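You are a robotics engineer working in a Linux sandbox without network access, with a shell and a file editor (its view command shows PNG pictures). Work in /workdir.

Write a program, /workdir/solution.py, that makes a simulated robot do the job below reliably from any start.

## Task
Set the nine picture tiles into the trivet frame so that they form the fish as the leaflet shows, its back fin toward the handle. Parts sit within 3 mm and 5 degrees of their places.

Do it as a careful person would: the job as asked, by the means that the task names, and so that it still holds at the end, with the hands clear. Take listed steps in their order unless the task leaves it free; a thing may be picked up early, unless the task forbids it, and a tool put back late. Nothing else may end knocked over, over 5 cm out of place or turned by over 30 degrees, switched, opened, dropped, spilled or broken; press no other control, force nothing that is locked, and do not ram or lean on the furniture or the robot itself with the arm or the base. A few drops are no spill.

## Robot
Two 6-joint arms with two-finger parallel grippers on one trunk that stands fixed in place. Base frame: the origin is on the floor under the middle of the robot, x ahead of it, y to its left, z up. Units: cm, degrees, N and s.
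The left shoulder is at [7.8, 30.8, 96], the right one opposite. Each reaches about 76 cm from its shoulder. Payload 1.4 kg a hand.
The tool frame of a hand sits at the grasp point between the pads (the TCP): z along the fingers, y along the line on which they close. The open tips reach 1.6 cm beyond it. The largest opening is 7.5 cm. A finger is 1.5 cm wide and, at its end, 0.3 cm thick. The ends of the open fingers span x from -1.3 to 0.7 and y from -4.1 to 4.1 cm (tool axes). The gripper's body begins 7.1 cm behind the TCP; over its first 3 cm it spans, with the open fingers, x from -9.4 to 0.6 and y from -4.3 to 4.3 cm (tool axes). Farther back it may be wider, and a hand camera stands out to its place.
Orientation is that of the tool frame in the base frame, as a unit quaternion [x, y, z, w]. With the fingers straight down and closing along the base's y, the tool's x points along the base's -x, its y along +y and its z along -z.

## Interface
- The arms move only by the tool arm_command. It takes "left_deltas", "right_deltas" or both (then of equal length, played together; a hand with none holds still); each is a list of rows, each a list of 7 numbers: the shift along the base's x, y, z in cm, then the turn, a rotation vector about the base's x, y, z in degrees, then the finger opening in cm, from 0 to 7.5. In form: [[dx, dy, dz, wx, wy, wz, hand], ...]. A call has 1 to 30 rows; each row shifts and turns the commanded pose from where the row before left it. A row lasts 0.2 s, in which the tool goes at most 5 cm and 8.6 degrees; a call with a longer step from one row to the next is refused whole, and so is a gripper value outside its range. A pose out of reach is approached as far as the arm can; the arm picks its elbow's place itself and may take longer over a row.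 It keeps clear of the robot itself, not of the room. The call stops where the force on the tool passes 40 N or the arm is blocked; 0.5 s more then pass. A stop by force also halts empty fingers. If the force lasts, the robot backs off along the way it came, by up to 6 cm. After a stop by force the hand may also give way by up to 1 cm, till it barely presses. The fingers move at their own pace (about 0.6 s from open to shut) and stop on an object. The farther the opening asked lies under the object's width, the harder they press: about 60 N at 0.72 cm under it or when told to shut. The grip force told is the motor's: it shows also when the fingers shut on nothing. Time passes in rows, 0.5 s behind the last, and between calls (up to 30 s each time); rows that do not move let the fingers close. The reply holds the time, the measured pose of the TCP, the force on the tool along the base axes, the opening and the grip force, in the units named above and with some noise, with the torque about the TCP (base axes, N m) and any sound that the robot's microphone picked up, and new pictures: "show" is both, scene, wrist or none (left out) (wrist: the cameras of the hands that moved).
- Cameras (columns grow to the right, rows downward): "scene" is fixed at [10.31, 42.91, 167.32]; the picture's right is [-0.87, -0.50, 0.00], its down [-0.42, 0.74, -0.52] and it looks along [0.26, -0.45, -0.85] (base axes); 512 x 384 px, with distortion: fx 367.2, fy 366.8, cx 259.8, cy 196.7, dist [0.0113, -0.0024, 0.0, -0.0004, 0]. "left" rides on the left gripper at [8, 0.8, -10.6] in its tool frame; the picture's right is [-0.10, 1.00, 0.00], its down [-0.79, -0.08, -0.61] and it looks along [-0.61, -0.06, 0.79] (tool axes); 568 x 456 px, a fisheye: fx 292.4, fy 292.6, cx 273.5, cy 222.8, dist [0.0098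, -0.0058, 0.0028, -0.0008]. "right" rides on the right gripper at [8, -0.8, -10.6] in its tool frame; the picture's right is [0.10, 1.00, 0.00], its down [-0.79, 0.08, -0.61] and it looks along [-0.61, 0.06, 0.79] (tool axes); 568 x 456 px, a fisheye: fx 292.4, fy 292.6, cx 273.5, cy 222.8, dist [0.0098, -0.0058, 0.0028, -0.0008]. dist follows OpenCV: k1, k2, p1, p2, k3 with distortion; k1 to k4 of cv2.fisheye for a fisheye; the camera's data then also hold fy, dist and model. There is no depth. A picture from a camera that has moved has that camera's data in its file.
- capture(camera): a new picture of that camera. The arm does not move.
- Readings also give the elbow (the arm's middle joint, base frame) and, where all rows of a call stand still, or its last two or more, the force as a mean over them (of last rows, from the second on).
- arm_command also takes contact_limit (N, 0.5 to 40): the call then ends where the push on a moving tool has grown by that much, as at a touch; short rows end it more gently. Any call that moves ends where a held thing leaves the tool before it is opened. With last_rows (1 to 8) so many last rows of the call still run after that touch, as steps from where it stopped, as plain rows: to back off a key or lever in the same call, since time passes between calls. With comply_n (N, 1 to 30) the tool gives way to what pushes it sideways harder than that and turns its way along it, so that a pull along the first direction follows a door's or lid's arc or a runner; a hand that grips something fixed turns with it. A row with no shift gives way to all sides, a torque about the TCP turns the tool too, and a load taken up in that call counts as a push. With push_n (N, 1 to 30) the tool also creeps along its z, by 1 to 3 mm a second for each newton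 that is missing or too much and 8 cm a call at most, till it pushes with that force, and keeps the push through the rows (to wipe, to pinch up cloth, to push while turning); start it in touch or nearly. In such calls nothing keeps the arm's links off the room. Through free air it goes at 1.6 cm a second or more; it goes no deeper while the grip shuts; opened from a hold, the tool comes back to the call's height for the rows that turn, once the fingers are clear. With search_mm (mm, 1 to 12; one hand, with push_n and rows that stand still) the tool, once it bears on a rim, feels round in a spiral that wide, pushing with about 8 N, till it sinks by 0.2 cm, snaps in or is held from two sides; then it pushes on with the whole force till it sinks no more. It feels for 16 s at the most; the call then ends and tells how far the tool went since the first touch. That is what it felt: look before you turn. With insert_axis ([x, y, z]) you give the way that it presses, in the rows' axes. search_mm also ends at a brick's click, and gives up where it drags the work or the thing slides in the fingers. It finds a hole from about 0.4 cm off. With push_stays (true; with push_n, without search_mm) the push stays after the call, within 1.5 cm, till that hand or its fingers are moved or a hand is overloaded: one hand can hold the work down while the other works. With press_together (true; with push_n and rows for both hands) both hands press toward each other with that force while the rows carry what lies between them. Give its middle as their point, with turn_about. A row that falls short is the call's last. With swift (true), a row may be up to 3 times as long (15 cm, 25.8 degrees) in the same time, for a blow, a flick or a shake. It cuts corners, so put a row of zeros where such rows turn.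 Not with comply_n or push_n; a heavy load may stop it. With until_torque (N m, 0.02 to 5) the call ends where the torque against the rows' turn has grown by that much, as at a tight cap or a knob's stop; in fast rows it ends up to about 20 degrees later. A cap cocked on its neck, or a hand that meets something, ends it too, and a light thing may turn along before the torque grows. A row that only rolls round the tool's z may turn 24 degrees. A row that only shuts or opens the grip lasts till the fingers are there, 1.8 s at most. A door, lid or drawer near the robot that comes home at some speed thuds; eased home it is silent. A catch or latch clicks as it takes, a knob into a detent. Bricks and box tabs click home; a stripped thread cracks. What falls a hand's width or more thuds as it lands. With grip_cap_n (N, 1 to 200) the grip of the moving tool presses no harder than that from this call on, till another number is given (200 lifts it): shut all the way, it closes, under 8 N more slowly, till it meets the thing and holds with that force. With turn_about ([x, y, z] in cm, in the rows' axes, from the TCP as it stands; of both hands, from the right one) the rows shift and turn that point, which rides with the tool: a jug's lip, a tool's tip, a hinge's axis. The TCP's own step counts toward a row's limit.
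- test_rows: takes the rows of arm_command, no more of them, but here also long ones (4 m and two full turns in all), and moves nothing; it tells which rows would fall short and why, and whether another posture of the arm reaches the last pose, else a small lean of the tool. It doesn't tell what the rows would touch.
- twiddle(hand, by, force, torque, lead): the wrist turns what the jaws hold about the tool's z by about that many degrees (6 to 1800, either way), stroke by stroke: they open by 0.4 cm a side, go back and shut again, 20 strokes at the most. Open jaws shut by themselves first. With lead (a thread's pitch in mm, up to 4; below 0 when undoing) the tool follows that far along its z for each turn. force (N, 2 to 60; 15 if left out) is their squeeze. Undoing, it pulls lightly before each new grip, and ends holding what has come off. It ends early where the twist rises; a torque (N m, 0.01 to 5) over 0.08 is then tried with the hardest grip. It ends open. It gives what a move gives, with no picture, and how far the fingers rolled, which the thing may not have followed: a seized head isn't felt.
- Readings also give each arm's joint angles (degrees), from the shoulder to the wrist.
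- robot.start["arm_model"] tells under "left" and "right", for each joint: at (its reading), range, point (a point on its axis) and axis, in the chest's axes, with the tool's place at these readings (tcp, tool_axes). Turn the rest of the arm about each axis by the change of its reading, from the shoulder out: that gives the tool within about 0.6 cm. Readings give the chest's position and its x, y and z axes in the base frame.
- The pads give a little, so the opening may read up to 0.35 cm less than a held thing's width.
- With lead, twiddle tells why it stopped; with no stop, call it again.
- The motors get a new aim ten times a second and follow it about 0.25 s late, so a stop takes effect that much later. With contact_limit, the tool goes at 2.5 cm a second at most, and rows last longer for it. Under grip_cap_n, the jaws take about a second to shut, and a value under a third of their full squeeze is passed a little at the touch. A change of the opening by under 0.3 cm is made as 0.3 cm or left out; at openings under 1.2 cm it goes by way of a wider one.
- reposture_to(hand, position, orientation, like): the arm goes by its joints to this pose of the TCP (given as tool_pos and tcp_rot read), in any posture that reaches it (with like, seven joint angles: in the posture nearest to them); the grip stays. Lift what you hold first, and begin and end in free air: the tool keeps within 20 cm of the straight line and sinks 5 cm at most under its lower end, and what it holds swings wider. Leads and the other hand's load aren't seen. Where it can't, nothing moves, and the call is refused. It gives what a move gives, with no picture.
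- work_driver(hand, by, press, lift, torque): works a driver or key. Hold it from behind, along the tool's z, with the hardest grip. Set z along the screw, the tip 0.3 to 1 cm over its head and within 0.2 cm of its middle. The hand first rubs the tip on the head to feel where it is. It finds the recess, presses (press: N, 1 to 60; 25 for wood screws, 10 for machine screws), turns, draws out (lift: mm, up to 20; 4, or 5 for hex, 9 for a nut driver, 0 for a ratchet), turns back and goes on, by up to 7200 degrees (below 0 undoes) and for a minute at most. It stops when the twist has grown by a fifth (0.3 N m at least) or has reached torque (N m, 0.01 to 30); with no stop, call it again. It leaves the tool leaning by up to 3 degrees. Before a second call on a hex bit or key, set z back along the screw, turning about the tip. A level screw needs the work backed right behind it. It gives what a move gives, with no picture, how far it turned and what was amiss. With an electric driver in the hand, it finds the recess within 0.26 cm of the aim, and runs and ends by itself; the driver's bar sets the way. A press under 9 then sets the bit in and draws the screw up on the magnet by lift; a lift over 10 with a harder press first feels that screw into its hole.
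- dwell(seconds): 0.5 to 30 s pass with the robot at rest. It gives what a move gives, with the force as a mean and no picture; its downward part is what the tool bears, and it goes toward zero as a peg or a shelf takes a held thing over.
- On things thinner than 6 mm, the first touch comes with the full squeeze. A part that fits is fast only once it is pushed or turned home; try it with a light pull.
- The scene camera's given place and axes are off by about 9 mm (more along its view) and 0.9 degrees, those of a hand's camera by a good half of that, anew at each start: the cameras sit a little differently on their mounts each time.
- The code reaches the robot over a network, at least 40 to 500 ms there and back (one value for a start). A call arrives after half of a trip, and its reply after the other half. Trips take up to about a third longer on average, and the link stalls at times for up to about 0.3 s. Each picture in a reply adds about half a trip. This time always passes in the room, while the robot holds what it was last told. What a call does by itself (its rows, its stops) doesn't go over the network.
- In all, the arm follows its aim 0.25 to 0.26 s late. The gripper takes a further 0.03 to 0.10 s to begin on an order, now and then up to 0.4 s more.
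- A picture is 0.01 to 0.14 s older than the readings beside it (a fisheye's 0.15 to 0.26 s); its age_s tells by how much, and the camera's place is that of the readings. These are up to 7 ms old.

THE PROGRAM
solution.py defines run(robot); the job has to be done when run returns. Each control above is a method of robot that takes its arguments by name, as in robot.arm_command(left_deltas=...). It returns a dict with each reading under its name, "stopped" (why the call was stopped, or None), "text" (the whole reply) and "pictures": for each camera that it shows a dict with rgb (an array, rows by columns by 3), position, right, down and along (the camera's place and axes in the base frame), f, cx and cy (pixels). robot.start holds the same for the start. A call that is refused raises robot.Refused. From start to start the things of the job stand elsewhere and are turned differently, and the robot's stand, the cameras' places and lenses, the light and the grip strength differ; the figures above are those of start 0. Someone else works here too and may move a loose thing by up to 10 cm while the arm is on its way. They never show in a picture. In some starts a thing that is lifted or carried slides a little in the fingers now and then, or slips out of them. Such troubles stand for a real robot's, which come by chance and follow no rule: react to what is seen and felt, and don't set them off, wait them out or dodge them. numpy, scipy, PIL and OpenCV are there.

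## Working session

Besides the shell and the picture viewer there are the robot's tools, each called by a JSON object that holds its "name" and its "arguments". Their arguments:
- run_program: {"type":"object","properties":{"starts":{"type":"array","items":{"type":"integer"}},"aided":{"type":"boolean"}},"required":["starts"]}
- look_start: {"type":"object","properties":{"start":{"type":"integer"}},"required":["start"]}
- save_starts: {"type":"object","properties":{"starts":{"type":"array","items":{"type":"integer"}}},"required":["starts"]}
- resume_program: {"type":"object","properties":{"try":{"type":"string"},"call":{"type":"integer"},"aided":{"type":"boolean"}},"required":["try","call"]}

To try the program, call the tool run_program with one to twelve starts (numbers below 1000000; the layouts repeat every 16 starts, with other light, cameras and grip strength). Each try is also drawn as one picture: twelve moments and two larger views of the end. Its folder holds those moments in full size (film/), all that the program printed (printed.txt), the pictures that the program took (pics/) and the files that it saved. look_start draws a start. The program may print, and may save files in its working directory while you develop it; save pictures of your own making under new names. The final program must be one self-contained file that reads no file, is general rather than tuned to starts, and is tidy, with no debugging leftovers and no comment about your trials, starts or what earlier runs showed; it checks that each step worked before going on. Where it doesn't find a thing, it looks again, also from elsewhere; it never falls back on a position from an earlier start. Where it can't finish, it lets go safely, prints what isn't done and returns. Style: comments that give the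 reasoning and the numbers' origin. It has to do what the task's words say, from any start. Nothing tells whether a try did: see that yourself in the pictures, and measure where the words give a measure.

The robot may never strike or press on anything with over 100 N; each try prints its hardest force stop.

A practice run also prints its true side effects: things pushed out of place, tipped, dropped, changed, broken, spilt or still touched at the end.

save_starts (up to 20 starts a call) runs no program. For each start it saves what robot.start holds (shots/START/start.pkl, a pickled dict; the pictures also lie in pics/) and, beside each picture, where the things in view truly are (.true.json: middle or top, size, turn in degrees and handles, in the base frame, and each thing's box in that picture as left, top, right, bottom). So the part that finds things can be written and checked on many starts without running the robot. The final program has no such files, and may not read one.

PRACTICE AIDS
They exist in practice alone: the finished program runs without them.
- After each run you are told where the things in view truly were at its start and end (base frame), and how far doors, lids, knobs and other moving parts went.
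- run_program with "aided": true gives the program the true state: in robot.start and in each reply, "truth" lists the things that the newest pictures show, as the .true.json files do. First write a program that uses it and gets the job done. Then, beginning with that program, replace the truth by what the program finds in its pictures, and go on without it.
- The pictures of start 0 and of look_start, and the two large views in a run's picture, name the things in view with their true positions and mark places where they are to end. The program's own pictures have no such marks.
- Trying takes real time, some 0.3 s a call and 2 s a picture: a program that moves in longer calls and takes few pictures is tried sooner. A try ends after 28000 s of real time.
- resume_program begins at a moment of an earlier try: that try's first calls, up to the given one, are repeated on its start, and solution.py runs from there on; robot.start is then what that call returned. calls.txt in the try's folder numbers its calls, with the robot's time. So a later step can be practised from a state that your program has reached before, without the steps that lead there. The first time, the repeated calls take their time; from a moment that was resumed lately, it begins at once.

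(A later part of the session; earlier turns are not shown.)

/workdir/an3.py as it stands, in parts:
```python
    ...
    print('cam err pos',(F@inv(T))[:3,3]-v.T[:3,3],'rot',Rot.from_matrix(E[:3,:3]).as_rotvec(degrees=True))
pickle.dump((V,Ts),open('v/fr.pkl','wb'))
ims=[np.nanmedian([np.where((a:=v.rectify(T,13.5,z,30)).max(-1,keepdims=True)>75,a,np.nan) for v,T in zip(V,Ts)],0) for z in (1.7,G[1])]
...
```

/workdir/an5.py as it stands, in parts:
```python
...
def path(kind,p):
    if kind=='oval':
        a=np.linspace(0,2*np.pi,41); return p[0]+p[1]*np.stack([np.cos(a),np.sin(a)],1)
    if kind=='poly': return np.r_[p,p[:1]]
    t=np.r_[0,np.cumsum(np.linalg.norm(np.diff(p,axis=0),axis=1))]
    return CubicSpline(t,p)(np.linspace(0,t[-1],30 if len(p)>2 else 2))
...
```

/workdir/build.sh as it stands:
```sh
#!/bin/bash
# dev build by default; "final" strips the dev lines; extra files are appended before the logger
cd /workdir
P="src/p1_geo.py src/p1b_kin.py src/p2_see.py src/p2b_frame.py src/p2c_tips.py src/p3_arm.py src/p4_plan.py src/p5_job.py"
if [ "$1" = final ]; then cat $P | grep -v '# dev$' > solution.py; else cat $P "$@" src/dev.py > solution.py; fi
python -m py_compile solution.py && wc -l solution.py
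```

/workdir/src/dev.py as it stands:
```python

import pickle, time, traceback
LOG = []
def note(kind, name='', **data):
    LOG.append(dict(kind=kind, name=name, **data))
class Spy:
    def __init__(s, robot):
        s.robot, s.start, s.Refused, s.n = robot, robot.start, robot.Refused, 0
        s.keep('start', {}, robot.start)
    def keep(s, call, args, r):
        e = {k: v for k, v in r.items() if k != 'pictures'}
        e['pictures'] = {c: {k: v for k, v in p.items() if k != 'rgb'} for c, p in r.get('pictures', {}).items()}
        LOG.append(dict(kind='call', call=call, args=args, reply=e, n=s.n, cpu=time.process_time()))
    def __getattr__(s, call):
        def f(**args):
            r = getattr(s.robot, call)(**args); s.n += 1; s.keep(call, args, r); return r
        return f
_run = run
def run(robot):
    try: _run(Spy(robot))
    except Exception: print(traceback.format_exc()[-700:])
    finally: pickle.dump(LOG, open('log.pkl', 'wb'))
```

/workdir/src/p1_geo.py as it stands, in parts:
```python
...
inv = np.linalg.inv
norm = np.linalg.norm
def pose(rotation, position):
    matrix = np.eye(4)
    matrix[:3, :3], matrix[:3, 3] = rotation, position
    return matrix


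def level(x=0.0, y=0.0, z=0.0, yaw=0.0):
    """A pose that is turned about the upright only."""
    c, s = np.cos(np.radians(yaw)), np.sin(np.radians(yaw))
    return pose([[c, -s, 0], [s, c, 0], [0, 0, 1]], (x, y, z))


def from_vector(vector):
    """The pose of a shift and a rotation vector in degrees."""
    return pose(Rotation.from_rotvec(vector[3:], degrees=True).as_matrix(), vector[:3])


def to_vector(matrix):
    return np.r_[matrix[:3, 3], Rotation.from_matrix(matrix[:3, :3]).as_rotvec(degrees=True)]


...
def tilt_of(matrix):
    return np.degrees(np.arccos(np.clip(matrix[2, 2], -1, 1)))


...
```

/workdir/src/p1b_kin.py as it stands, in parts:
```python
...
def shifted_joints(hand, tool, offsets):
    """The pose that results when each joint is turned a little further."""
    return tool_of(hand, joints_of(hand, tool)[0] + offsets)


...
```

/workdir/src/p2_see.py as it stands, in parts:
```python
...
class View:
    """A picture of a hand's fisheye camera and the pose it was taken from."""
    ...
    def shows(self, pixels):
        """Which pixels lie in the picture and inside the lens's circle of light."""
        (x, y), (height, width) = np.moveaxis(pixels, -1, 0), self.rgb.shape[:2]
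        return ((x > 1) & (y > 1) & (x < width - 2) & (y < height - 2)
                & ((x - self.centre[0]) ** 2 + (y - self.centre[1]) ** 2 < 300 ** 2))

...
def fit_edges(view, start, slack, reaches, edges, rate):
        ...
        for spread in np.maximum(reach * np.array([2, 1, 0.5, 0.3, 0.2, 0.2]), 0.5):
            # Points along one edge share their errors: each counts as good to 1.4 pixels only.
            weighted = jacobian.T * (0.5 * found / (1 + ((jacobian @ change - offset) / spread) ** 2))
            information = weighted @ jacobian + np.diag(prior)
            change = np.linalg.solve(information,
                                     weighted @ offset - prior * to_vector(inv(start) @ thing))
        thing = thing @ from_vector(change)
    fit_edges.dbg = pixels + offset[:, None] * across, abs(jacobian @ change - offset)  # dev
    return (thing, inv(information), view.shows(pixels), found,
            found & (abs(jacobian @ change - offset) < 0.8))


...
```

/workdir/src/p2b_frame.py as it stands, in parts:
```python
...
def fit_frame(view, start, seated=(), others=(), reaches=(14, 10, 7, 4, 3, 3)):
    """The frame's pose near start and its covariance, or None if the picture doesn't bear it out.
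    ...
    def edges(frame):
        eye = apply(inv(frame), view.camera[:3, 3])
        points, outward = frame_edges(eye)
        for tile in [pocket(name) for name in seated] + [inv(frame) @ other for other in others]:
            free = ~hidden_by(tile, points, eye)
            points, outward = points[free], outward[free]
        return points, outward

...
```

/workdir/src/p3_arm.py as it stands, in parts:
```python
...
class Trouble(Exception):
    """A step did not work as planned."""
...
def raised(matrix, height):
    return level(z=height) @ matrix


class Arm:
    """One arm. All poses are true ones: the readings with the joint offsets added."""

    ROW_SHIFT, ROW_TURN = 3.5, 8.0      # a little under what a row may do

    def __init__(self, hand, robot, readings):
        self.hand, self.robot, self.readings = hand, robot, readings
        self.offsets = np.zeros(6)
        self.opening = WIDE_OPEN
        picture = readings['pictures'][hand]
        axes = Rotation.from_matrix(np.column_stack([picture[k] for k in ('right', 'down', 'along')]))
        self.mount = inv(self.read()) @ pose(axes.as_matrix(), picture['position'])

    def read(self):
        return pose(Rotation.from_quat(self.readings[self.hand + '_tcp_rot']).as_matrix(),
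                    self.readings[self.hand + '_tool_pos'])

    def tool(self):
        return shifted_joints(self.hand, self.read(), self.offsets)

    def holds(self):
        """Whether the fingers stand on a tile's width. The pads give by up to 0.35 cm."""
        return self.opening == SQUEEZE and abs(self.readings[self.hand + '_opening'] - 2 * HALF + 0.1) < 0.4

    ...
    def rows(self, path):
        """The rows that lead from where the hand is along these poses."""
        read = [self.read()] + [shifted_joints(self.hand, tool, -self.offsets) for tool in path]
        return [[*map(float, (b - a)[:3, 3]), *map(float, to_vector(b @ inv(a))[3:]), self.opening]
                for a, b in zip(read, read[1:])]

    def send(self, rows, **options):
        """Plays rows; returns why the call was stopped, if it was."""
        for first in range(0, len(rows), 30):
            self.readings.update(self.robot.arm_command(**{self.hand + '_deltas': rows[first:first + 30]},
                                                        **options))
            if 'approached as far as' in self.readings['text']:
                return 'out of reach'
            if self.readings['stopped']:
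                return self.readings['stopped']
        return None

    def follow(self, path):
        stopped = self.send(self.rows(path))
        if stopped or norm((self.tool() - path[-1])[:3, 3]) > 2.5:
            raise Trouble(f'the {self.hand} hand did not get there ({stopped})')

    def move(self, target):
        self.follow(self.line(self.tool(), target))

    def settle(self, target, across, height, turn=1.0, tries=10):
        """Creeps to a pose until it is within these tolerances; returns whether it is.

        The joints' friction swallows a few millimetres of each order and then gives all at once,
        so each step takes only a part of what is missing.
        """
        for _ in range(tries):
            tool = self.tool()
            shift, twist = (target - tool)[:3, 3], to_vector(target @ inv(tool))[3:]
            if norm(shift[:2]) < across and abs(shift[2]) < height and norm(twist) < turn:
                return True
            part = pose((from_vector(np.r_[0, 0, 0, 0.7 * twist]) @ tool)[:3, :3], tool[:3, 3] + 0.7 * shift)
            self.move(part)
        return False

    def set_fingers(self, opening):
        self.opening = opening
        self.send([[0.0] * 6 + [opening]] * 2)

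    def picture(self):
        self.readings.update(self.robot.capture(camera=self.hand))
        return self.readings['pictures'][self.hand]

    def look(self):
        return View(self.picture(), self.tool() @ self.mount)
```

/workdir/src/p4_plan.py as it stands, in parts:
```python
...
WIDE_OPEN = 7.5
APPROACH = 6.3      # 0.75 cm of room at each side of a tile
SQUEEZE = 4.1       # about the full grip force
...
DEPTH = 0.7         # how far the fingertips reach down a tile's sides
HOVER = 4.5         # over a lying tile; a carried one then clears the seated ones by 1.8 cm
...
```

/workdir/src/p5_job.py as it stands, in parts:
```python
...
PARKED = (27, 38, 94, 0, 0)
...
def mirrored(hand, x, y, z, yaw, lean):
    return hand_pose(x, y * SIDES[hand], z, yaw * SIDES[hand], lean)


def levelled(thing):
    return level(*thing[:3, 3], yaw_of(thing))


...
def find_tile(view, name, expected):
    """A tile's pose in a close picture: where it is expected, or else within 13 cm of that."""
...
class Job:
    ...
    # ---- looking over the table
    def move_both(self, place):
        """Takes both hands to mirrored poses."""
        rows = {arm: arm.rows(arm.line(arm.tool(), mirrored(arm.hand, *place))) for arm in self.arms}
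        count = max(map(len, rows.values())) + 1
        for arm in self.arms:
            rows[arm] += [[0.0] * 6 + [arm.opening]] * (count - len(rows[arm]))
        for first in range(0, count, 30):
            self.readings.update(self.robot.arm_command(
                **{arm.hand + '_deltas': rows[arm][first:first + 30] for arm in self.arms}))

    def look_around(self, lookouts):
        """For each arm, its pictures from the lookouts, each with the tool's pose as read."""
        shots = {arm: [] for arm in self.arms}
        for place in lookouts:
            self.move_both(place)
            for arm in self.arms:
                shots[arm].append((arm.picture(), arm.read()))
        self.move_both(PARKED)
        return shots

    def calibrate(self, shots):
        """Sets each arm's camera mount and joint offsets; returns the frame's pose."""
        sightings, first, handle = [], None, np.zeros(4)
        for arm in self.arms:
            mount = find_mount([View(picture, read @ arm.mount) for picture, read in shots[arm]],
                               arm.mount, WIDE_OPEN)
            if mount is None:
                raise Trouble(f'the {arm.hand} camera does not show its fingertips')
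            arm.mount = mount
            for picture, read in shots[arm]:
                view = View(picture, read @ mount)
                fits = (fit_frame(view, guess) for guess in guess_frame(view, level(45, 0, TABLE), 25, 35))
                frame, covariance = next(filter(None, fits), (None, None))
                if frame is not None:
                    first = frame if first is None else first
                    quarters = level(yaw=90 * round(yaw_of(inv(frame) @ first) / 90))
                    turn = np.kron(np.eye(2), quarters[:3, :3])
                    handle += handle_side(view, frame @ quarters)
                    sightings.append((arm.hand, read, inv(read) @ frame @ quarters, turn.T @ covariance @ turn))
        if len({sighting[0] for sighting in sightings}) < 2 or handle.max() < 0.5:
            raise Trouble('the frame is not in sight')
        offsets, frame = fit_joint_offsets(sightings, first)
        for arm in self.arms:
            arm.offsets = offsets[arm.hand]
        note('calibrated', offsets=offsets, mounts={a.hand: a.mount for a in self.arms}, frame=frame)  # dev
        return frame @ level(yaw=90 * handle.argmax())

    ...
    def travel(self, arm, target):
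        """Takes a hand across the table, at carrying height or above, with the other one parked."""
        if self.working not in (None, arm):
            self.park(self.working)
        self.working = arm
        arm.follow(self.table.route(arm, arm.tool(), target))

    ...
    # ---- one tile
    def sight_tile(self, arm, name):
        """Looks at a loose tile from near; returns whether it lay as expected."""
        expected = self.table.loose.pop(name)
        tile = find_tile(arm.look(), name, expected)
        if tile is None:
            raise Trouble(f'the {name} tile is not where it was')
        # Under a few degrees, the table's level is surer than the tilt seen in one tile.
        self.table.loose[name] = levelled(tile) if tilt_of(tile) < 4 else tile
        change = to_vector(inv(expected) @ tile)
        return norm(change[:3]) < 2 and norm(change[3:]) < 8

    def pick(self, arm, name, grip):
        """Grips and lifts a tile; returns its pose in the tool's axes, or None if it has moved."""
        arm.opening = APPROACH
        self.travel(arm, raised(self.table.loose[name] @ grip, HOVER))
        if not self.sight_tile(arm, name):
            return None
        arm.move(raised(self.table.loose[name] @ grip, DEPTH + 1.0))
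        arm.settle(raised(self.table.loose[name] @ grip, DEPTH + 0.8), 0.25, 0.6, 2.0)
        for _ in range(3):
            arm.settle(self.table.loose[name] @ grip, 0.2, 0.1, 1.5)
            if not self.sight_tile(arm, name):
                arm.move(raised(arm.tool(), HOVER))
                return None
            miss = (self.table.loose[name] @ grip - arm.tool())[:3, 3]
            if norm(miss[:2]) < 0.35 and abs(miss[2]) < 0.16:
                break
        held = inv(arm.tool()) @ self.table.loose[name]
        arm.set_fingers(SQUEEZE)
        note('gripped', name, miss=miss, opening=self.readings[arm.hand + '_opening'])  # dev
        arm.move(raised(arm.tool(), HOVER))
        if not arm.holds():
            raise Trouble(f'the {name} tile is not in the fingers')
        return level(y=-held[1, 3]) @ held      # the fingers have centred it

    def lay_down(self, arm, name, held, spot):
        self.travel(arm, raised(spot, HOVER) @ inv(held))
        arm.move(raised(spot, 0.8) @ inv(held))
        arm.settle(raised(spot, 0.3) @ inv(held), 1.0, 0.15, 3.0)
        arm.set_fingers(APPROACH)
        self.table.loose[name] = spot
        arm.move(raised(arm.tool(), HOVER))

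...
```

```bash
cd /workdir && python - <<'EOF'
import re
s = open('src/p3_arm.py').read()
s = s.replace("""    ROW_SHIFT, ROW_TURN = 3.5, 8.0      # a little under what a row may do
""", """    ROW_SHIFT, ROW_TURN = 3.5, 8.0      # a little under what a row may do
    MOST_LAG = 1.6      # in free air the tool rests within a cm of its aim; each cm more is about 6 N
""")
s = s.replace("""        self.opening = WIDE_OPEN
        picture""", """        self.opening = WIDE_OPEN
        self.aim = self.read()[:3, 3]       # the sum of all orders, which the tool trails
        picture""")
s = s.replace("""            self.readings.update(self.robot.arm_command(**{self.hand + '_deltas': rows[first:first + 30]},
                                                        **options))
            if 'approached as far as' in self.readings['text']:
                return 'out of reach'
            if self.readings['stopped']:
                return self.readings['stopped']
        return None

    def follow(self, path):
        stopped = self.send(self.rows(path))
        if stopped or norm((self.tool() - path[-1])[:3, 3]) > 2.5:
            raise Trouble(f'the {self.hand} hand did not get there ({stopped})')
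""", """            part = rows[first:first + 30]
            self.readings.update(self.robot.arm_command(**{self.hand + '_deltas': part}, **options))
            self.aim = self.aim + np.sum(part, 0)[:3]
            stopped = 'out of reach' if 'as far as' in self.readings['text'] else self.readings['stopped']
            if stopped:
                self.aim = self.read()[:3, 3]
                return stopped
        return None

    def lag(self):
        return self.aim - self.read()[:3, 3]

    def relax(self):
        \"\"\"Takes the aim back to where the tool is, so that it no longer presses on anything.\"\"\"
        count = int(norm(self.lag()) / self.ROW_SHIFT) + 1
        self.send([[*map(float, -self.lag() / count), 0.0, 0.0, 0.0, self.opening]] * count)

    def follow(self, path):
        stopped = self.send(self.rows(path))
        if not stopped and norm(self.lag()) > self.MOST_LAG:
            stopped = 'something is in its way'
            self.relax()
        if stopped:
            raise Trouble(f'the {self.hand} hand was stopped: {stopped}')
""")
open('src/p3_arm.py', 'w').write(s)

s = open('src/p5_job.py').read()
a = s.index("    def move_both"); b = s.index("    def calibrate")
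s = s[:a] + '''    def look_around(self, lookouts):
        """For each arm, its pictures from the lookouts, each with the tool's pose as read."""
        shots = {arm: [] for arm in self.arms}
        for arm in self.arms:
            for place in lookouts:
                arm.move(mirrored(arm.hand, *place))
                shots[arm].append((arm.picture(), arm.read()))
            arm.move(mirrored(arm.hand, *PARKED))
        return shots

''' + s[b:]
a = s.index("    def sight_tile"); b = s.index("    def lay_down")
s = s[:a] + '''    def sight_tile(self, arm, name):
        """Looks at a loose tile from near; returns how far it lies from where it was expected."""
        expected = self.table.loose.pop(name)
        tile = find_tile(arm.look(), name, expected)
        if tile is None:
            raise Trouble(f'the {name} tile is not where it was')
        # Under a few degrees, the table's level is surer than the tilt seen in one tile.
        self.table.loose[name] = levelled(tile) if tilt_of(tile) < 4 else tile
        change = to_vector(inv(expected) @ tile)
        return max(norm(change[:3]), norm(change[3:]) / 5)

    def pick(self, arm, name, grip):
        """Grips and lifts a tile; returns its pose in the tool's axes, or None if it has moved."""
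        loose = self.table.loose
        arm.opening = APPROACH
        self.travel(arm, raised(loose[name] @ grip, HOVER))
        if self.sight_tile(arm, name) > 2:
            return None
        # The fingers go down beside the tile only once a look from just above it agrees.
        for height, across, upright, tolerance in ((DEPTH + 1.0, 0.3, 0.4, 0.4), (0, 0.2, 0.1, 0.2)):
            for _ in range(3):
                arm.settle(raised(loose[name] @ grip, height), across, upright, 1.5)
                if (change := self.sight_tile(arm, name)) > 1.0:
                    arm.move(raised(arm.tool(), HOVER - height))
                    return None
                if change < 2 * tolerance and abs((loose[name] @ grip - arm.tool())[2, 3] + height) < upright + 0.08:
                    break
        held = inv(arm.tool()) @ loose[name]
        arm.set_fingers(SQUEEZE)
        note('gripped', name, miss=to_vector(inv(loose[name] @ grip) @ arm.tool()), opening=self.readings[arm.hand + '_opening'])  # dev
        arm.move(raised(arm.tool(), HOVER))
        if not arm.holds():
            raise Trouble(f'the {name} tile is not in the fingers')
        return level(y=-held[1, 3]) @ held      # the fingers have centred it

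''' + s[b:]
open('src/p5_job.py', 'w').write(s)

s = open('src/p3_arm.py').read()
s = s.replace("""            part = pose((from_vector(np.r_[0, 0, 0, 0.7 * twist]) @ tool)[:3, :3], tool[:3, 3] + 0.7 * shift)
""", """            share = max(0.7, 1 - 0.3 / norm(shift))
            part = pose((from_vector(np.r_[0, 0, 0, share * twist]) @ tool)[:3, :3], tool[:3, 3] + share * shift)
""")
open('src/p3_arm.py', 'w').write(s)
EOF
./build.sh
```

```text
1153 solution.py
```

{"name": "run_program", "arguments": {"starts": [1], "aided": true}}

```text
start 1: the program ran to its end; ended at 51 s after 41 calls; force stops 0; side effects: tv teal is still touched; picture: runs/011_start1/film.png
truly, at the start (base frame, cm): teal picture tile middle [39.3, -37.0, 75.7], turned 119.0 degrees; yellow picture tile middle [50.4, 12.3, 75.7], turned -48.0 degrees; blue picture tile middle [47.7, 21.2, 75.7], turned -1.0 degrees; pink picture tile middle [51.8, -17.2, 75.7], turned 75.0 degrees; orange picture tile middle [35.1, 20.4, 75.7], turned 173.0 degrees; green picture tile middle [49.6, -29.6, 75.7], turned -78.0 degrees; purple picture tile middle [43.3, -18.0, 75.7], turned -15.0 degrees; red picture tile middle [33.1, 10.7, 75.7], turned 81.0 degrees; grey picture tile middle [34.3, -28.4, 75.7], turned -124.0 degrees; trivet frame middle [42.8, -3.0, 75.8], turned -90.0 degrees
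truly, at the end (base frame, cm): teal picture tile middle [46.2, 2.3, 77.7], turned -89.0 degrees; yellow picture tile middle [50.4, 12.3, 75.7], turned -48.0 degrees; blue picture tile middle [47.7, 21.2, 75.7], turned -1.0 degrees; pink picture tile middle [51.8, -17.2, 75.7], turned 75.0 degrees; orange picture tile middle [35.1, 20.4, 75.7], turned 173.0 degrees; green picture tile middle [49.6, -29.6, 75.7], turned -78.0 degrees; purple picture tile middle [43.3, -18.0, 75.7], turned -15.0 degrees; red picture tile middle [33.1, 10.7, 75.7], turned 81.0 degrees; grey picture tile middle [34.3, -28.4, 75.7], turned -124.0 degrees; trivet frame middle [42.8, -3.0, 75.8], turned -90.0 degrees; mould yoke middle [36.5, 52.0, 77.3], turned 0.0 degrees; mould yoke middle [43.0, 52.0, 77.3], turned 0.0 degrees; leaflet middle [70.1, -11.5, 88.3], turned -98.0 degrees; plaster mould half middle [52.1, 52.0, 80.2], turned 90.0 degrees; spares box back clip middle [71.9, 32.0, 83.6], turned to 0.0 degrees (shut 0.0, open 120.0); black kidney rib middle [79.0, 32.0, 76.3]
truly, parts that move: spares box back clip turns from 0 (shut) to 120 (open) degrees: 0 at the start, 0 to 0 on the way, 0 at the end
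^
  File "solution.py", line 1119, in set_tile
    self.insert(arm, name, held)
    ~~~~~~~~~~~^^^^^^^^^^^^^^^^^
  File "solution.py", line 1091, in insert
    held, frame = self.sight_load(arm, name, held, frame, (8, 5, 3, 3))
                  ~~~~~~~~~~~~~~~^^^^^^^^^^^^^^^^^^^^^^^^^^^^^^^^^^^^^^
  File "solution.py", line 1073, in sight_load
    return inv(tool) @ tile, self.sight_frame(view, frame, self.table.others(name) + [tile], reaches)
                             ~~~~~~~~~~~~~~~~^^^^^^^^^^^^^^^^^^^^^^^^^^^^^^^^^^^^^^^^^^^^^^^^^^^^^^^^
  File "solution.py", line 1063, in sight_frame
    raise Trouble('the frame is not where it was')
<run_path>.Trouble: the frame is not where it was
```

```bash
cd /workdir && python show.py runs/011_start1 14 60 | cut -c1-220; ls runs/011_start1/pics | grep png | tr '\n' ' '; cat m2.py
```

```text
14 r t13.9 8 [-11.18 -23.75  -3.02  -5.65  31.04 -21.56] 7.5 -> [ 27.06 -37.74  93.72] op 7.5 0.1 F [1.2 1.9 0.3] 
    calibrated  offsets={'left': array([ 0.17, -0.71, -0.41,  0.95, -0.17,  0.96]), 'right': array([-1.07,  0.  ,  0.19,  1.67, -0.52, -0.32])} frame=[40.93 -3.38 75.   -0.56]
    search teal match=0.66 tile=[  39.08  -37.77   75.8  -152.55]
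    search yellow match=0.74 tile=[50.65 12.06 76.2  41.2 ]
    search blue match=0.78 tile=[47.92 21.12 76.36 88.77]
    search pink match=0.7 tile=[ 51.65 -17.92  76.12 164.53]
    search orange match=0.9 tile=[ 34.88  20.16  76.16 -97.41]
    search green match=0.78 tile=[ 49.26 -30.38  76.24  10.7 ]
    search purple match=0.95 tile=[ 43.36 -18.49  75.79  74.18]
    search red match=0.77 tile=[ 32.96  10.48  76.71 170.63]
    search grey match=0.89 tile=[ 33.98 -28.78  75.87 -34.87]
    table  leaflet=[ 60.53  -9.72  75.   -11.  ]
    plan teal hand=right way=(90, 20, 0.0) spot=None
15 r t28.8 11 [ 12.83   0.88 -12.24  -8.45 -17.41 -61.75] 6.3 -> [ 39.54 -36.9   81.63] op 6.3 0.0 F [-4.2 -0.1  1. ] 
16 capture right cpu13.7
    tile teal match=0.82 tile=[  38.67  -37.96   76.06 -152.61] expected=[  39.08  -37.77   75.8  -152.54]
17 r t29.8 1 [-0.04 -0.14 -2.39 -0.32 -0.38 -0.38] 6.3 -> [ 39.77 -37.15  79.43] op 6.3 0.1 F [ 3.1 -1.  -0.7] 
18 r t30.6 1 [-0.2   0.07 -0.34 -0.3   0.23  0.09] 6.3 -> [ 39.65 -37.07  79.16] op 6.3 0.1 F [ 1.  -0.5  1.1] 
19 capture right cpu13.8
    tile teal match=0.86 tile=[  38.44  -37.92   76.19 -152.88] expected=[  38.67  -37.96   76.06 -152.61]
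20 r t31.6 1 [-0.32  0.04 -1.51 -0.01  0.08 -0.14] 6.3 -> [ 39.21 -37.    77.53] op 6.3 0.1 F [ 0.6 -0.2 -0.1] 
21 r t32.4 1 [ 0.04 -0.02 -0.12 -0.04 -0.02 -0.22] 6.3 -> [ 39.14 -37.01  77.28] op 6.3 0.0 F [-0.9 -0.7 -0.1] 
22 capture right cpu13.8
    tile teal match=0.82 tile=[  38.37  -37.84   76.3  -152.83] expected=[  38.44  -37.92   76.19 -152.88]
23 r t33.4 1 [ 0.04  0.05  0.14  0.02 -0.3   0.16] 6.3 -> [ 39.22 -36.98  77.3 ] op 6.3 0.1 F [-2.9  0.6  0.6] 
24 r t34.2 1 [-0.01  0.03  0.12  0.06 -0.23  0.15] 6.3 -> [ 39.31 -36.98  77.34] op 6.3 0.0 F [ 1.6 -0.7 -2.1] 
25 r t35.0 1 [-0.08  0.03  0.09  0.04  0.05  0.11] 6.3 -> [ 39.31 -37.02  77.43] op 6.3 0.0 F [ 1.2 -0.8  2. ] 
26 capture right cpu14.0
    tile teal match=0.83 tile=[  38.44  -37.89   76.3  -152.94] expected=[  38.37  -37.84   76.3  -152.83]
27 r t36.5 2 [0. 0. 0. 0. 0. 0.] 4.1 -> [ 39.24 -37.04  77.45] op 4.7 59.3 F [ 0.  -0.2 -0.1] 
    gripped teal miss=[-0.03 -0.05  0.03 -0.01 -0.11  0.11] opening=4.7
28 r t37.5 2 [-0.01  0.    4.51  0.    0.   -0.  ] 4.1 -> [ 38.92 -37.03  81.7 ] op 4.7 59.1 F [ 4.4  0.4 -1.2] 
29 r t42.2 20 [  7.23  39.87   0.48  -2.36  -2.15 152.37] 4.1 -> [46.45  2.76 82.58] op 4.7 58.7 F [-6.5 -4.5 -1.1] 
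30 capture right cpu14.1
    tile teal match=0.73 tile=[46.45  1.69 81.41 -0.69] expected=[46.47  1.69 81.41 -0.61]
    frame  expected=[40.93 -3.38 75.   -0.56] agree=293 found=341
31 r t43.4 1 [-0.36  0.24 -1.15  0.5  -0.76  0.26] 4.1 -> [46.    2.85 80.83] op 4.7 59.6 F [ 5.4  4.2 -0.7] 
32 r t44.2 1 [ 0.    0.15  0.22  0.26 -0.55 -0.04] 4.1 -> [45.97  3.04 80.91] op 4.7 58.5 F [ 4.4  3.  -0.6] 
33 r t45.0 1 [ 0.03  0.03 -0.99  0.15 -0.35 -0.06] 4.1 -> [45.98  3.05 80.05] op 4.7 58.5 F [1.9 1.1 0.2] 
34 r t45.8 1 [ 0.02  0.02 -0.3  -0.09 -0.1  -0.01] 4.1 -> [46.09  3.13 80.04] op 4.7 59.4 F [ 0.6  1.5 -1.7] 
35 r t46.6 1 [-0.05 -0.03 -0.29 -0.09  0.03 -0.1 ] 4.1 -> [46.09  3.08 79.81] op 4.7 59.1 F [ 1.   0.3 -0.6] 
36 r t47.3 1 [-0.05  0.   -0.13 -0.22  0.13 -0.03] 4.1 -> [46.02  3.17 79.75] op 4.7 59.1 F [ 0.  -0.2 -1.3] 
37 r t48.1 1 [-0.   -0.06 -0.09  0.02  0.26 -0.06] 4.1 -> [45.95  3.11 79.75] op 4.7 58.6 F [-1.5 -1.1 -0.8] 
38 r t48.9 1 [ 0.04 -0.02 -0.09  0.13  0.15 -0.08] 4.1 -> [45.93  3.23 79.71] op 4.7 59.4 F [-5.6 -4.5  0.1] 
39 r t49.7 1 [ 0.06 -0.1  -0.06 -0.04  0.09 -0.09] 4.1 -> [46.09  3.06 79.7 ] op 4.7 59.4 F [-1.1 -0.8 -1.2] 
40 r t50.5 1 [-0.05  0.01 -0.06 -0.16  0.08 -0.04] 4.1 -> [46.08  3.09 79.7 ] op 4.7 59.3 F [-0.6  0.2 -0.1] 
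41 capture right cpu14.4
    tile teal match=0.73 tile=[46.1   2.02 78.53 -0.54] expected=[46.1   2.03 78.52 -0.32]
    frame  expected=[40.82 -3.1  75.06 -0.37] agree=213 found=315
000_left.png 000_right.png 000_scene.png 002_left.png 004_left.png 006_left.png 010_right.png 012_right.png 014_right.png 019_right.png 022_right.png 025_right.png 030_right.png 035_right.png 047_right.png import sys,cv2,numpy as np,glob
d=sys.argv[1]
rows=[np.hstack([cv2.imread(f'{d}/pics/00{i}_{h}.png') for i in (1,2,3)]) for h in ('left','right')]
cv2.imwrite('v/a.png',np.vstack(rows))
```

```bash
cd /workdir && export OMP_NUM_THREADS=1 OPENBLAS_NUM_THREADS=1 && cat > rl.py <<'EOF'
# run-log helpers
import glob, pickle, json
for _f in sorted(glob.glob('/workdir/src/p[1-5]*.py')): exec(compile(open(_f).read(),_f,'exec'))
np.set_printoptions(precision=2, suppress=True, linewidth=220)
def note(*a, **k): pass
def cam(p): return pose(Rotation.from_matrix(np.column_stack([p['right'],p['down'],p['along']])).as_matrix(),p['position'])
def toolread(r,h): return pose(Rotation.from_quat(r[h+'_tcp_rot']).as_matrix(),r[h+'_tool_pos'])
def wrap(a): return (a+180)%360-180
class Run:
    def __init__(s, d):
        s.d = d; s.L = pickle.load(open(d + '/log.pkl', 'rb'))
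        s.files = [f for f in sorted(glob.glob(d + '/pics/*.png'), key=lambda f: int(f.split('/')[-1].split('_')[0])) if not f.split('/')[-1].startswith('000')]
        s.caps = {}; rd = {}; k = 0; s.offsets = s.mounts = None
        for i, e in enumerate(s.L):
            if e['kind'] == 'calibrated': s.offsets, s.mounts = e['offsets'], e['mounts']
            if e['kind'] == 'call':
                rd = {**rd, **e['reply']}
                if e['call'] == 'capture':
                    h = e['args']['camera']; notes = []
                    for x in s.L[i+1:]:
                        if x['kind'] == 'call': break
                        notes.append(x)
                    s.caps[e['n']] = dict(hand=h, file=s.files[k] if k < len(s.files) else None, pic=e['reply']['pictures'][h], rd=rd, notes=notes, truth=e['reply'].get('truth')); k += 1
    def tool(s, n):
        c = s.caps[n]; return shifted_joints(c['hand'], toolread(c['rd'], c['hand']), s.offsets[c['hand']])
    def view(s, n):
        c = s.caps[n]; p = dict(c['pic']); p['rgb'] = cv2.imread(c['file'])[..., ::-1]
        return View(p, s.tool(n) @ s.mounts[c['hand']])
    def note(s, n, kind):
        return next((x for x in s.caps[n]['notes'] if x['kind'] == kind), None)
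    def truth(s, n, name):
        return next((t for t in s.caps[n]['truth'] or [] if name in t['name']), None)
def canvas(view, z=2): return cv2.resize(np.clip(view.rgb * view.white, 0, 255).astype(np.uint8)[..., ::-1], None, fx=z, fy=z, interpolation=cv2.INTER_CUBIC).copy()
def dots(im, px, col, z=2, r=1):
    for p in px: cv2.circle(im, tuple(np.round((np.asarray(p) + 0.5) * z * 16 - 8).astype(int)), r * 16, col, -1, cv2.LINE_AA, 4)
EOF
cat > t20.py <<'EOF'
from rl import *
import sys
R = Run(sys.argv[1]); n = int(sys.argv[2]); v = R.view(n); f = R.note(n, 'frame')
fit = fit_frame(v, f['expected'], f['seated'], f['others'], (8, 5, 3, 3))
px, found, agree, res = fit_frame.dbg
im = canvas(v); dots(im, px[agree], (0, 255, 0)); dots(im, px[found & ~agree], (0, 0, 255))
cv2.imwrite('v/a.png', im); print(found.sum(), agree.sum(), np.percentile(res[found], (50, 75, 90)))
EOF
python t20.py runs/011_start1 41
```

```text
315 213 [0.41 1.01 1.3 ]
```

View /workdir/v/a.png

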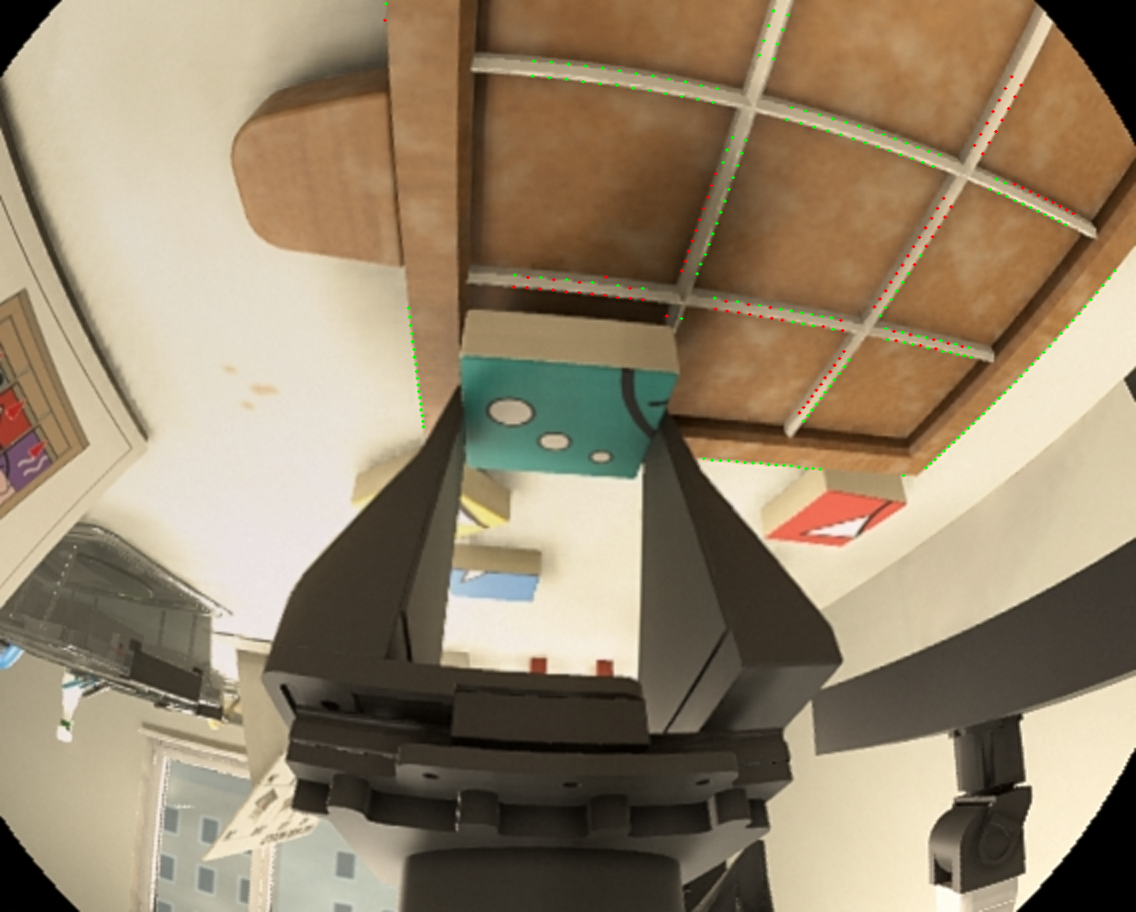

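```bash
cd /workdir && python - <<'EOF'
s = open('src/p2_see.py').read()
s = s.replace("""    return (thing, inv(information), view.shows(pixels), found,
            found & (abs(jacobian @ change - offset) < 0.8))""", """    near = abs(jacobian @ change - offset) < np.maximum(0.8, 0.06 * norm(jacobian[:, :3], axis=1))
    return thing, inv(information), view.shows(pixels), found, found & near""")
open('src/p2_see.py', 'w').write(s)
EOF
./build.sh
```

```text
1153 solution.py
```

{"name": "run_program", "arguments": {"starts": [1], "aided": true}}

```text
start 1: the program ran to its end; ended at 73 s after 53 calls; force stops 0; side effects: tv yellow is still touched; picture: runs/012_start1/film.png
truly, at the start (base frame, cm): teal picture tile middle [39.3, -37.0, 75.7], turned 119.0 degrees; yellow picture tile middle [50.4, 12.3, 75.7], turned -48.0 degrees; blue picture tile middle [47.7, 21.2, 75.7], turned -1.0 degrees; pink picture tile middle [51.8, -17.2, 75.7], turned 75.0 degrees; orange picture tile middle [35.1, 20.4, 75.7], turned 173.0 degrees; green picture tile middle [49.6, -29.6, 75.7], turned -78.0 degrees; purple picture tile middle [43.3, -18.0, 75.7], turned -15.0 degrees; red picture tile middle [33.1, 10.7, 75.7], turned 81.0 degrees; grey picture tile middle [34.3, -28.4, 75.7], turned -124.0 degrees; trivet frame middle [42.8, -3.0, 75.8], turned -90.0 degrees
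truly, at the end (base frame, cm): teal picture tile middle [46.2, 2.3, 76.7], turned -90.0 degrees; yellow picture tile middle [46.4, -2.9, 80.3], turned -90.0 degrees; blue picture tile middle [47.7, 21.2, 75.7], turned -1.0 degrees; pink picture tile middle [51.8, -17.2, 75.7], turned 75.0 degrees; orange picture tile middle [35.1, 20.4, 75.7], turned 173.0 degrees; green picture tile middle [49.6, -29.6, 75.7], turned -78.0 degrees; purple picture tile middle [43.3, -18.0, 75.7], turned -15.0 degrees; red picture tile middle [33.1, 10.7, 75.7], turned 81.0 degrees; grey picture tile middle [34.3, -28.4, 75.7], turned -124.0 degrees; trivet frame middle [42.8, -3.0, 75.8], turned -90.0 degrees; leaflet middle [70.1, -11.5, 88.3], turned -98.0 degrees; spares box back clip middle [71.9, 32.0, 83.6], turned to 0.0 degrees (shut 0.0, open 120.0)
truly, parts that move: spares box back clip turns from 0 (shut) to 120 (open) degrees: 0 at the start, 0 to 0 on the way, 0 at the end
line 1119, in set_tile
    self.insert(arm, name, held)
    ~~~~~~~~~~~^^^^^^^^^^^^^^^^^
  File "solution.py", line 1086, in insert
    held, frame = self.sight_load(arm, name, held, frame, (20, 14, 10, 7, 4, 3, 3))
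                  ~~~~~~~~~~~~~~~^^^^^^^^^^^^^^^^^^^^^^^^^^^^^^^^^^^^^^^^^^^^^^^^^^
  File "solution.py", line 1073, in sight_load
    return inv(tool) @ tile, self.sight_frame(view, frame, self.table.others(name) + [tile], reaches)
                             ~~~~~~~~~~~~~~~~^^^^^^^^^^^^^^^^^^^^^^^^^^^^^^^^^^^^^^^^^^^^^^^^^^^^^^^^
  File "solution.py", line 1063, in sight_frame
    raise Trouble('the frame is not where it was')
<run_path>.Trouble: the frame is not where it was
```

```bash
cd /workdir && export OMP_NUM_THREADS=1 OPENBLAS_NUM_THREADS=1 && python show.py runs/012_start1 27 60 | cut -c1-200 | grep -v '^[0-9]* [lr] t' ; sed -i 's/(8, 5, 3, 3))/(20, 14, 10, 7, 4, 3, 3) if len(sys.argv) > 3 else (8, 5, 3, 3))/' t20.py; python t20.py runs/012_start1 53 w; python - <<'EOF'
from rl import *
R=Run('runs/012_start1'); print(R.truth(53,'teal'), R.truth(53,'frame'), R.truth(53,'blue'))
EOF
```

```text
36 capture right cpu22.1
    tile teal match=0.82 tile=[46.18  1.9  78.46 -0.38] expected=[46.17  1.91 78.45 -0.22]
    frame  expected=[40.97 -3.27 75.13 -0.2 ] agree=254 found=319
    over teal offset=[ 0.08  0.    0.57 -0.13 -0.33  0.21] height=0.57
39 capture right cpu22.4
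    tile teal match=0.84 tile=[46.16  1.97 77.77 -1.14] expected=[46.1   1.9  77.89 -0.59]
    frame  expected=[40.86 -3.21 75.1  -0.59] agree=291 found=328
    placed teal offset=[-0.    0.13 -0.32  0.18 -0.39 -0.55]
    plan yellow hand=left way=(0, 20, 0.0) spot=None
42 capture left cpu22.6
    tile yellow match=0.96 tile=[50.62 12.04 76.88 41.1 ] expected=[50.73 11.86 76.18 41.11]
45 capture left cpu22.7
    tile yellow match=0.95 tile=[50.67 12.21 76.92 41.51] expected=[50.62 12.04 76.88 41.11]
49 capture left cpu22.9
    tile yellow match=0.95 tile=[50.67 12.22 76.91 41.64] expected=[50.67 12.21 76.92 41.52]
    gripped yellow miss=[-0.09 -0.01 -0.04  0.17 -0.09  0.1 ] opening=4.69
53 capture left cpu23.0
    tile yellow match=0.77 tile=[46.49 -3.35 81.65 -0.11] expected=[46.45 -3.35 81.65 -0.27]
    frame  expected=[40.93 -3.28 75.   -0.59] agree=312 found=312
312 312 [0.17 0.43 0.64]
{'name': 'teal picture tile', 'centre': [46.2, 2.3, 76.7], 'size': [4.8, 4.8, 1.5], 'yaw': -90.0, 'tilt': 0, 'foot_top_z': [76.0, 77.5]} {'name': 'trivet frame', 'centre': [42.8, -3.0, 75.8], 'size': [18.1, 21.7, 1.7], 'yaw': -90.0, 'tilt': 0, 'foot_top_z': [75.0, 76.7]} {'name': 'blue picture tile', 'centre': [47.7, 21.2, 75.7], 'size': [4.8, 4.8, 1.5], 'yaw': -1.0, 'tilt': 0, 'foot_top_z': [75.0, 76.5]}
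```

View /workdir/v/a.png

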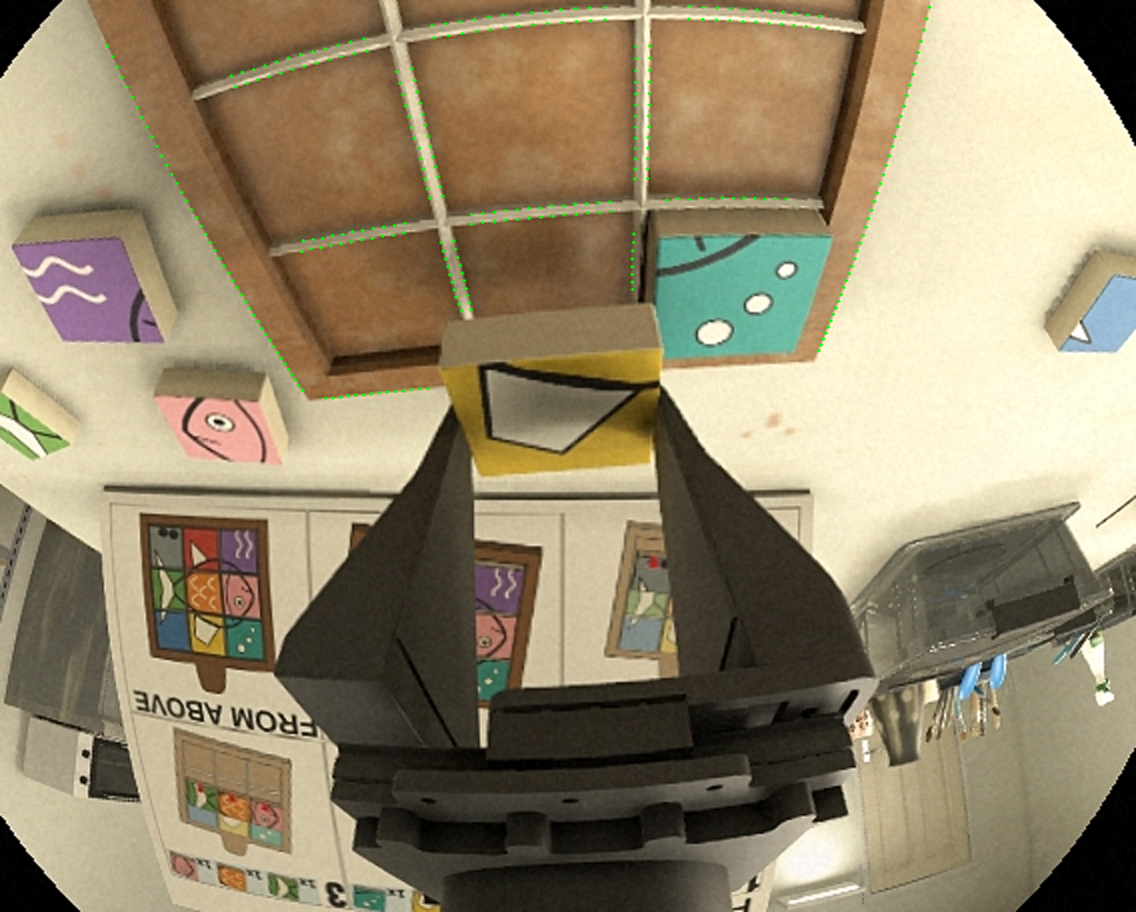

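```bash
cd /workdir && export OMP_NUM_THREADS=1 OPENBLAS_NUM_THREADS=1 && cat > t21.py <<'EOF'
from rl import *
import rl, sys
obs = []
for d in sys.argv[1:]:
    R = Run(d)
    for n in R.caps:
        f = R.note(n, 'frame')
        if not f: continue
        v = R.view(n); keep = {}
        old = rl.fit_edges
        def spy(view, start, slack, reaches, edges, rate):
            def e2(t):
                keep['e'] = edges(t); return keep['e']
            r = old(view, start, slack, reaches, e2, rate); keep['r'] = r; spy.dbg = keep['dbg'] = spy.dbg; return r
        rl.fit_edges = spy
        fit = fit_frame(v, f['expected'], f['seated'], f['others'], (20, 14, 10, 7, 4, 3, 3)); rl.fit_edges = old
        px, found, agree, res = fit_frame.dbg
        ok = found & (res < 2.0)
        print(d, n, 'bare %.2f' % fit_frame.bare, found.sum(), agree.sum())
        obs.append((v, keep['r'][0], keep['e'][0][ok], keep['e'][1][ok], v.rays(px[ok])))
pickle.dump([(o[0].camera,) + o[1:] for o in obs], open('v/fr.pkl', 'wb'))
EOF
python t21.py runs/011_start1 runs/012_start1
cat > t22.py <<'EOF'
from rl import *
obs = pickle.load(open('v/fr.pkl', 'rb'))
def res(x, detail=False):
    half, pitch, w0, w1, h1, h2, foot = x[:7]; out = []
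    for k, (camera, frame, pts, outw, rays) in enumerate(obs):
        T = inv(frame @ from_vector(x[7+6*k:13+6*k])) @ camera; eye = T[:3, 3]; d = rays @ T[:3, :3].T
        ax = abs(outw[:, :2]).argmax(1); i = np.arange(len(ax)); p = pts[i, ax]; s = np.sign(p); o = outw[i, ax] * s
        e = eye[ax] * s; dx = d[i, ax] * s; dz = d[:, 2]
        outline = abs(p) > 8
        # signed distance of ray to candidates in cross section (positive: candidate sticks out beyond the ray)
        def dist(px, pz, side): return side * ((px - e) * -dz + (pz - eye[2]) * dx) / np.hypot(dx, dz)
        side = np.where(outline, 1, -o)
        rib = np.max([dist(pitch/2 + side*w0, 1.0, side), dist(pitch/2 + side*w1, h1, side), dist(pitch/2, h2, side)], 0)
        rim = np.max([dist(half, foot, 1), dist(half, 1.7, 1)], 0)
        r = np.where(outline, rim, rib) * 292 / norm(pts - eye, axis=1)
        out.append(r)
    return out if detail else np.concatenate(out + [[(x[6]) * 10]])
for x0 in ([9.05, 5.2, .15, .15, 1.2, 1.55, 0], [9.05, 5.2, .2, .1, 1.4, 1.5, 0]):
    x0 = np.r_[x0, np.zeros(6*len(obs))]
    r = least_squares(res, x0, loss='soft_l1', f_scale=0.3)
    np.set_printoptions(precision=3); print(r.x[:7], r.cost, [np.median(abs(a)).round(2) for a in res(r.x, True)]); print(r.x[7:].reshape(-1, 6))
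EOF
python t22.py
```

```text
runs/011_start1 30 bare 0.00 341 314
runs/011_start1 41 bare 0.00 315 272
runs/012_start1 26 bare 0.00 335 313
runs/012_start1 36 bare 0.00 319 278
runs/012_start1 39 bare 0.00 328 292
runs/012_start1 53 bare 0.19 312 312
[ 8.702  5.022 -0.132  0.155  1.323  1.518 -0.   ] 61.54539132527688 [np.float64(0.15), np.float64(0.14), np.float64(0.14), np.float64(0.13), np.float64(0.16), np.float64(0.24)]
[[ 0.276 -0.293  0.488  0.011  0.143  0.009]
 [ 0.263 -0.279  0.359  0.073  0.2    0.092]
 [ 0.281 -0.297  0.493  0.035  0.117  0.022]
 [ 0.275 -0.288  0.37   0.095  0.137  0.106]
 [ 0.266 -0.292  0.465  0.031  0.087  0.01 ]
 [-0.267  0.027  0.457 -0.106  0.023  0.023]]
[-0.    -0.    -0.641 -0.194  1.876  1.7   -0.   ] 0.0 [np.float64(0.0), np.float64(0.0), np.float64(0.0), np.float64(0.0), np.float64(0.0), np.float64(0.0)]
[[ 6.873 -7.012 12.846 -0.047  0.183  0.036]
 [ 6.443 -6.604  9.743  0.031  0.243  0.113]
 [ 6.939 -7.102 12.895 -0.002  0.144  0.032]
 [ 6.679 -6.814  9.826  0.053  0.141  0.122]
 [ 6.576 -6.866 12.01  -0.012  0.121  0.026]
 [-6.356  0.5   12.254 -0.045 -0.185  0.035]]
```

```bash
cd /workdir && export OMP_NUM_THREADS=1 OPENBLAS_NUM_THREADS=1 && sed -i 's/\[\[(x\[6\]) \* 10\]\]/[[x[6] * 10, (x[0] - 9.05) * 3000]]/; s/r = least_squares(res, x0, loss=.soft_l1., f_scale=0.3)/r = least_squares(res, x0, loss="soft_l1", f_scale=0.3, x_scale=0.1)/' t22.py && python t22.py; python - <<'EOF'
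import cv2
a=cv2.imread('runs/011_start1/pics/047_right.png')[0:200,200:400]; b=cv2.imread('runs/012_start1/pics/'+sorted(__import__('os').listdir('runs/012_start1/pics'))[-1])[0:200,200:400]
cv2.imwrite('v/a.png', cv2.resize(__import__('numpy').hstack([a,b]),None,fx=3.5,fy=3.5,interpolation=cv2.INTER_CUBIC))
EOF
```

```text
[ 9.05   5.227 -0.105  0.162  1.314  1.415 -0.   ] 64.47680873899317 [np.float64(0.15), np.float64(0.15), np.float64(0.15), np.float64(0.17), np.float64(0.14), np.float64(0.26)]
[[ 0.011 -0.023 -0.015  0.022  0.174  0.014]
 [ 0.018 -0.028 -0.008  0.08   0.173  0.093]
 [ 0.014 -0.023 -0.011  0.046  0.148  0.028]
 [ 0.02  -0.03   0.005  0.093  0.092  0.105]
 [ 0.014 -0.028 -0.003  0.049  0.111  0.012]
 [-0.026  0.01  -0.015 -0.128  0.041  0.017]]
[ 9.05   5.223 -0.482  0.161  1.308  1.511 -0.   ] 61.901921569122564 [np.float64(0.15), np.float64(0.14), np.float64(0.14), np.float64(0.13), np.float64(0.16), np.float64(0.24)]
[[ 0.012 -0.024 -0.006  0.011  0.142  0.008]
 [ 0.016 -0.026 -0.016  0.079  0.198  0.09 ]
 [ 0.015 -0.025 -0.002  0.035  0.116  0.022]
 [ 0.019 -0.028 -0.007  0.093  0.133  0.106]
 [ 0.014 -0.029  0.004  0.031  0.086  0.01 ]
 [-0.023  0.008 -0.014 -0.106  0.023  0.023]]
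```

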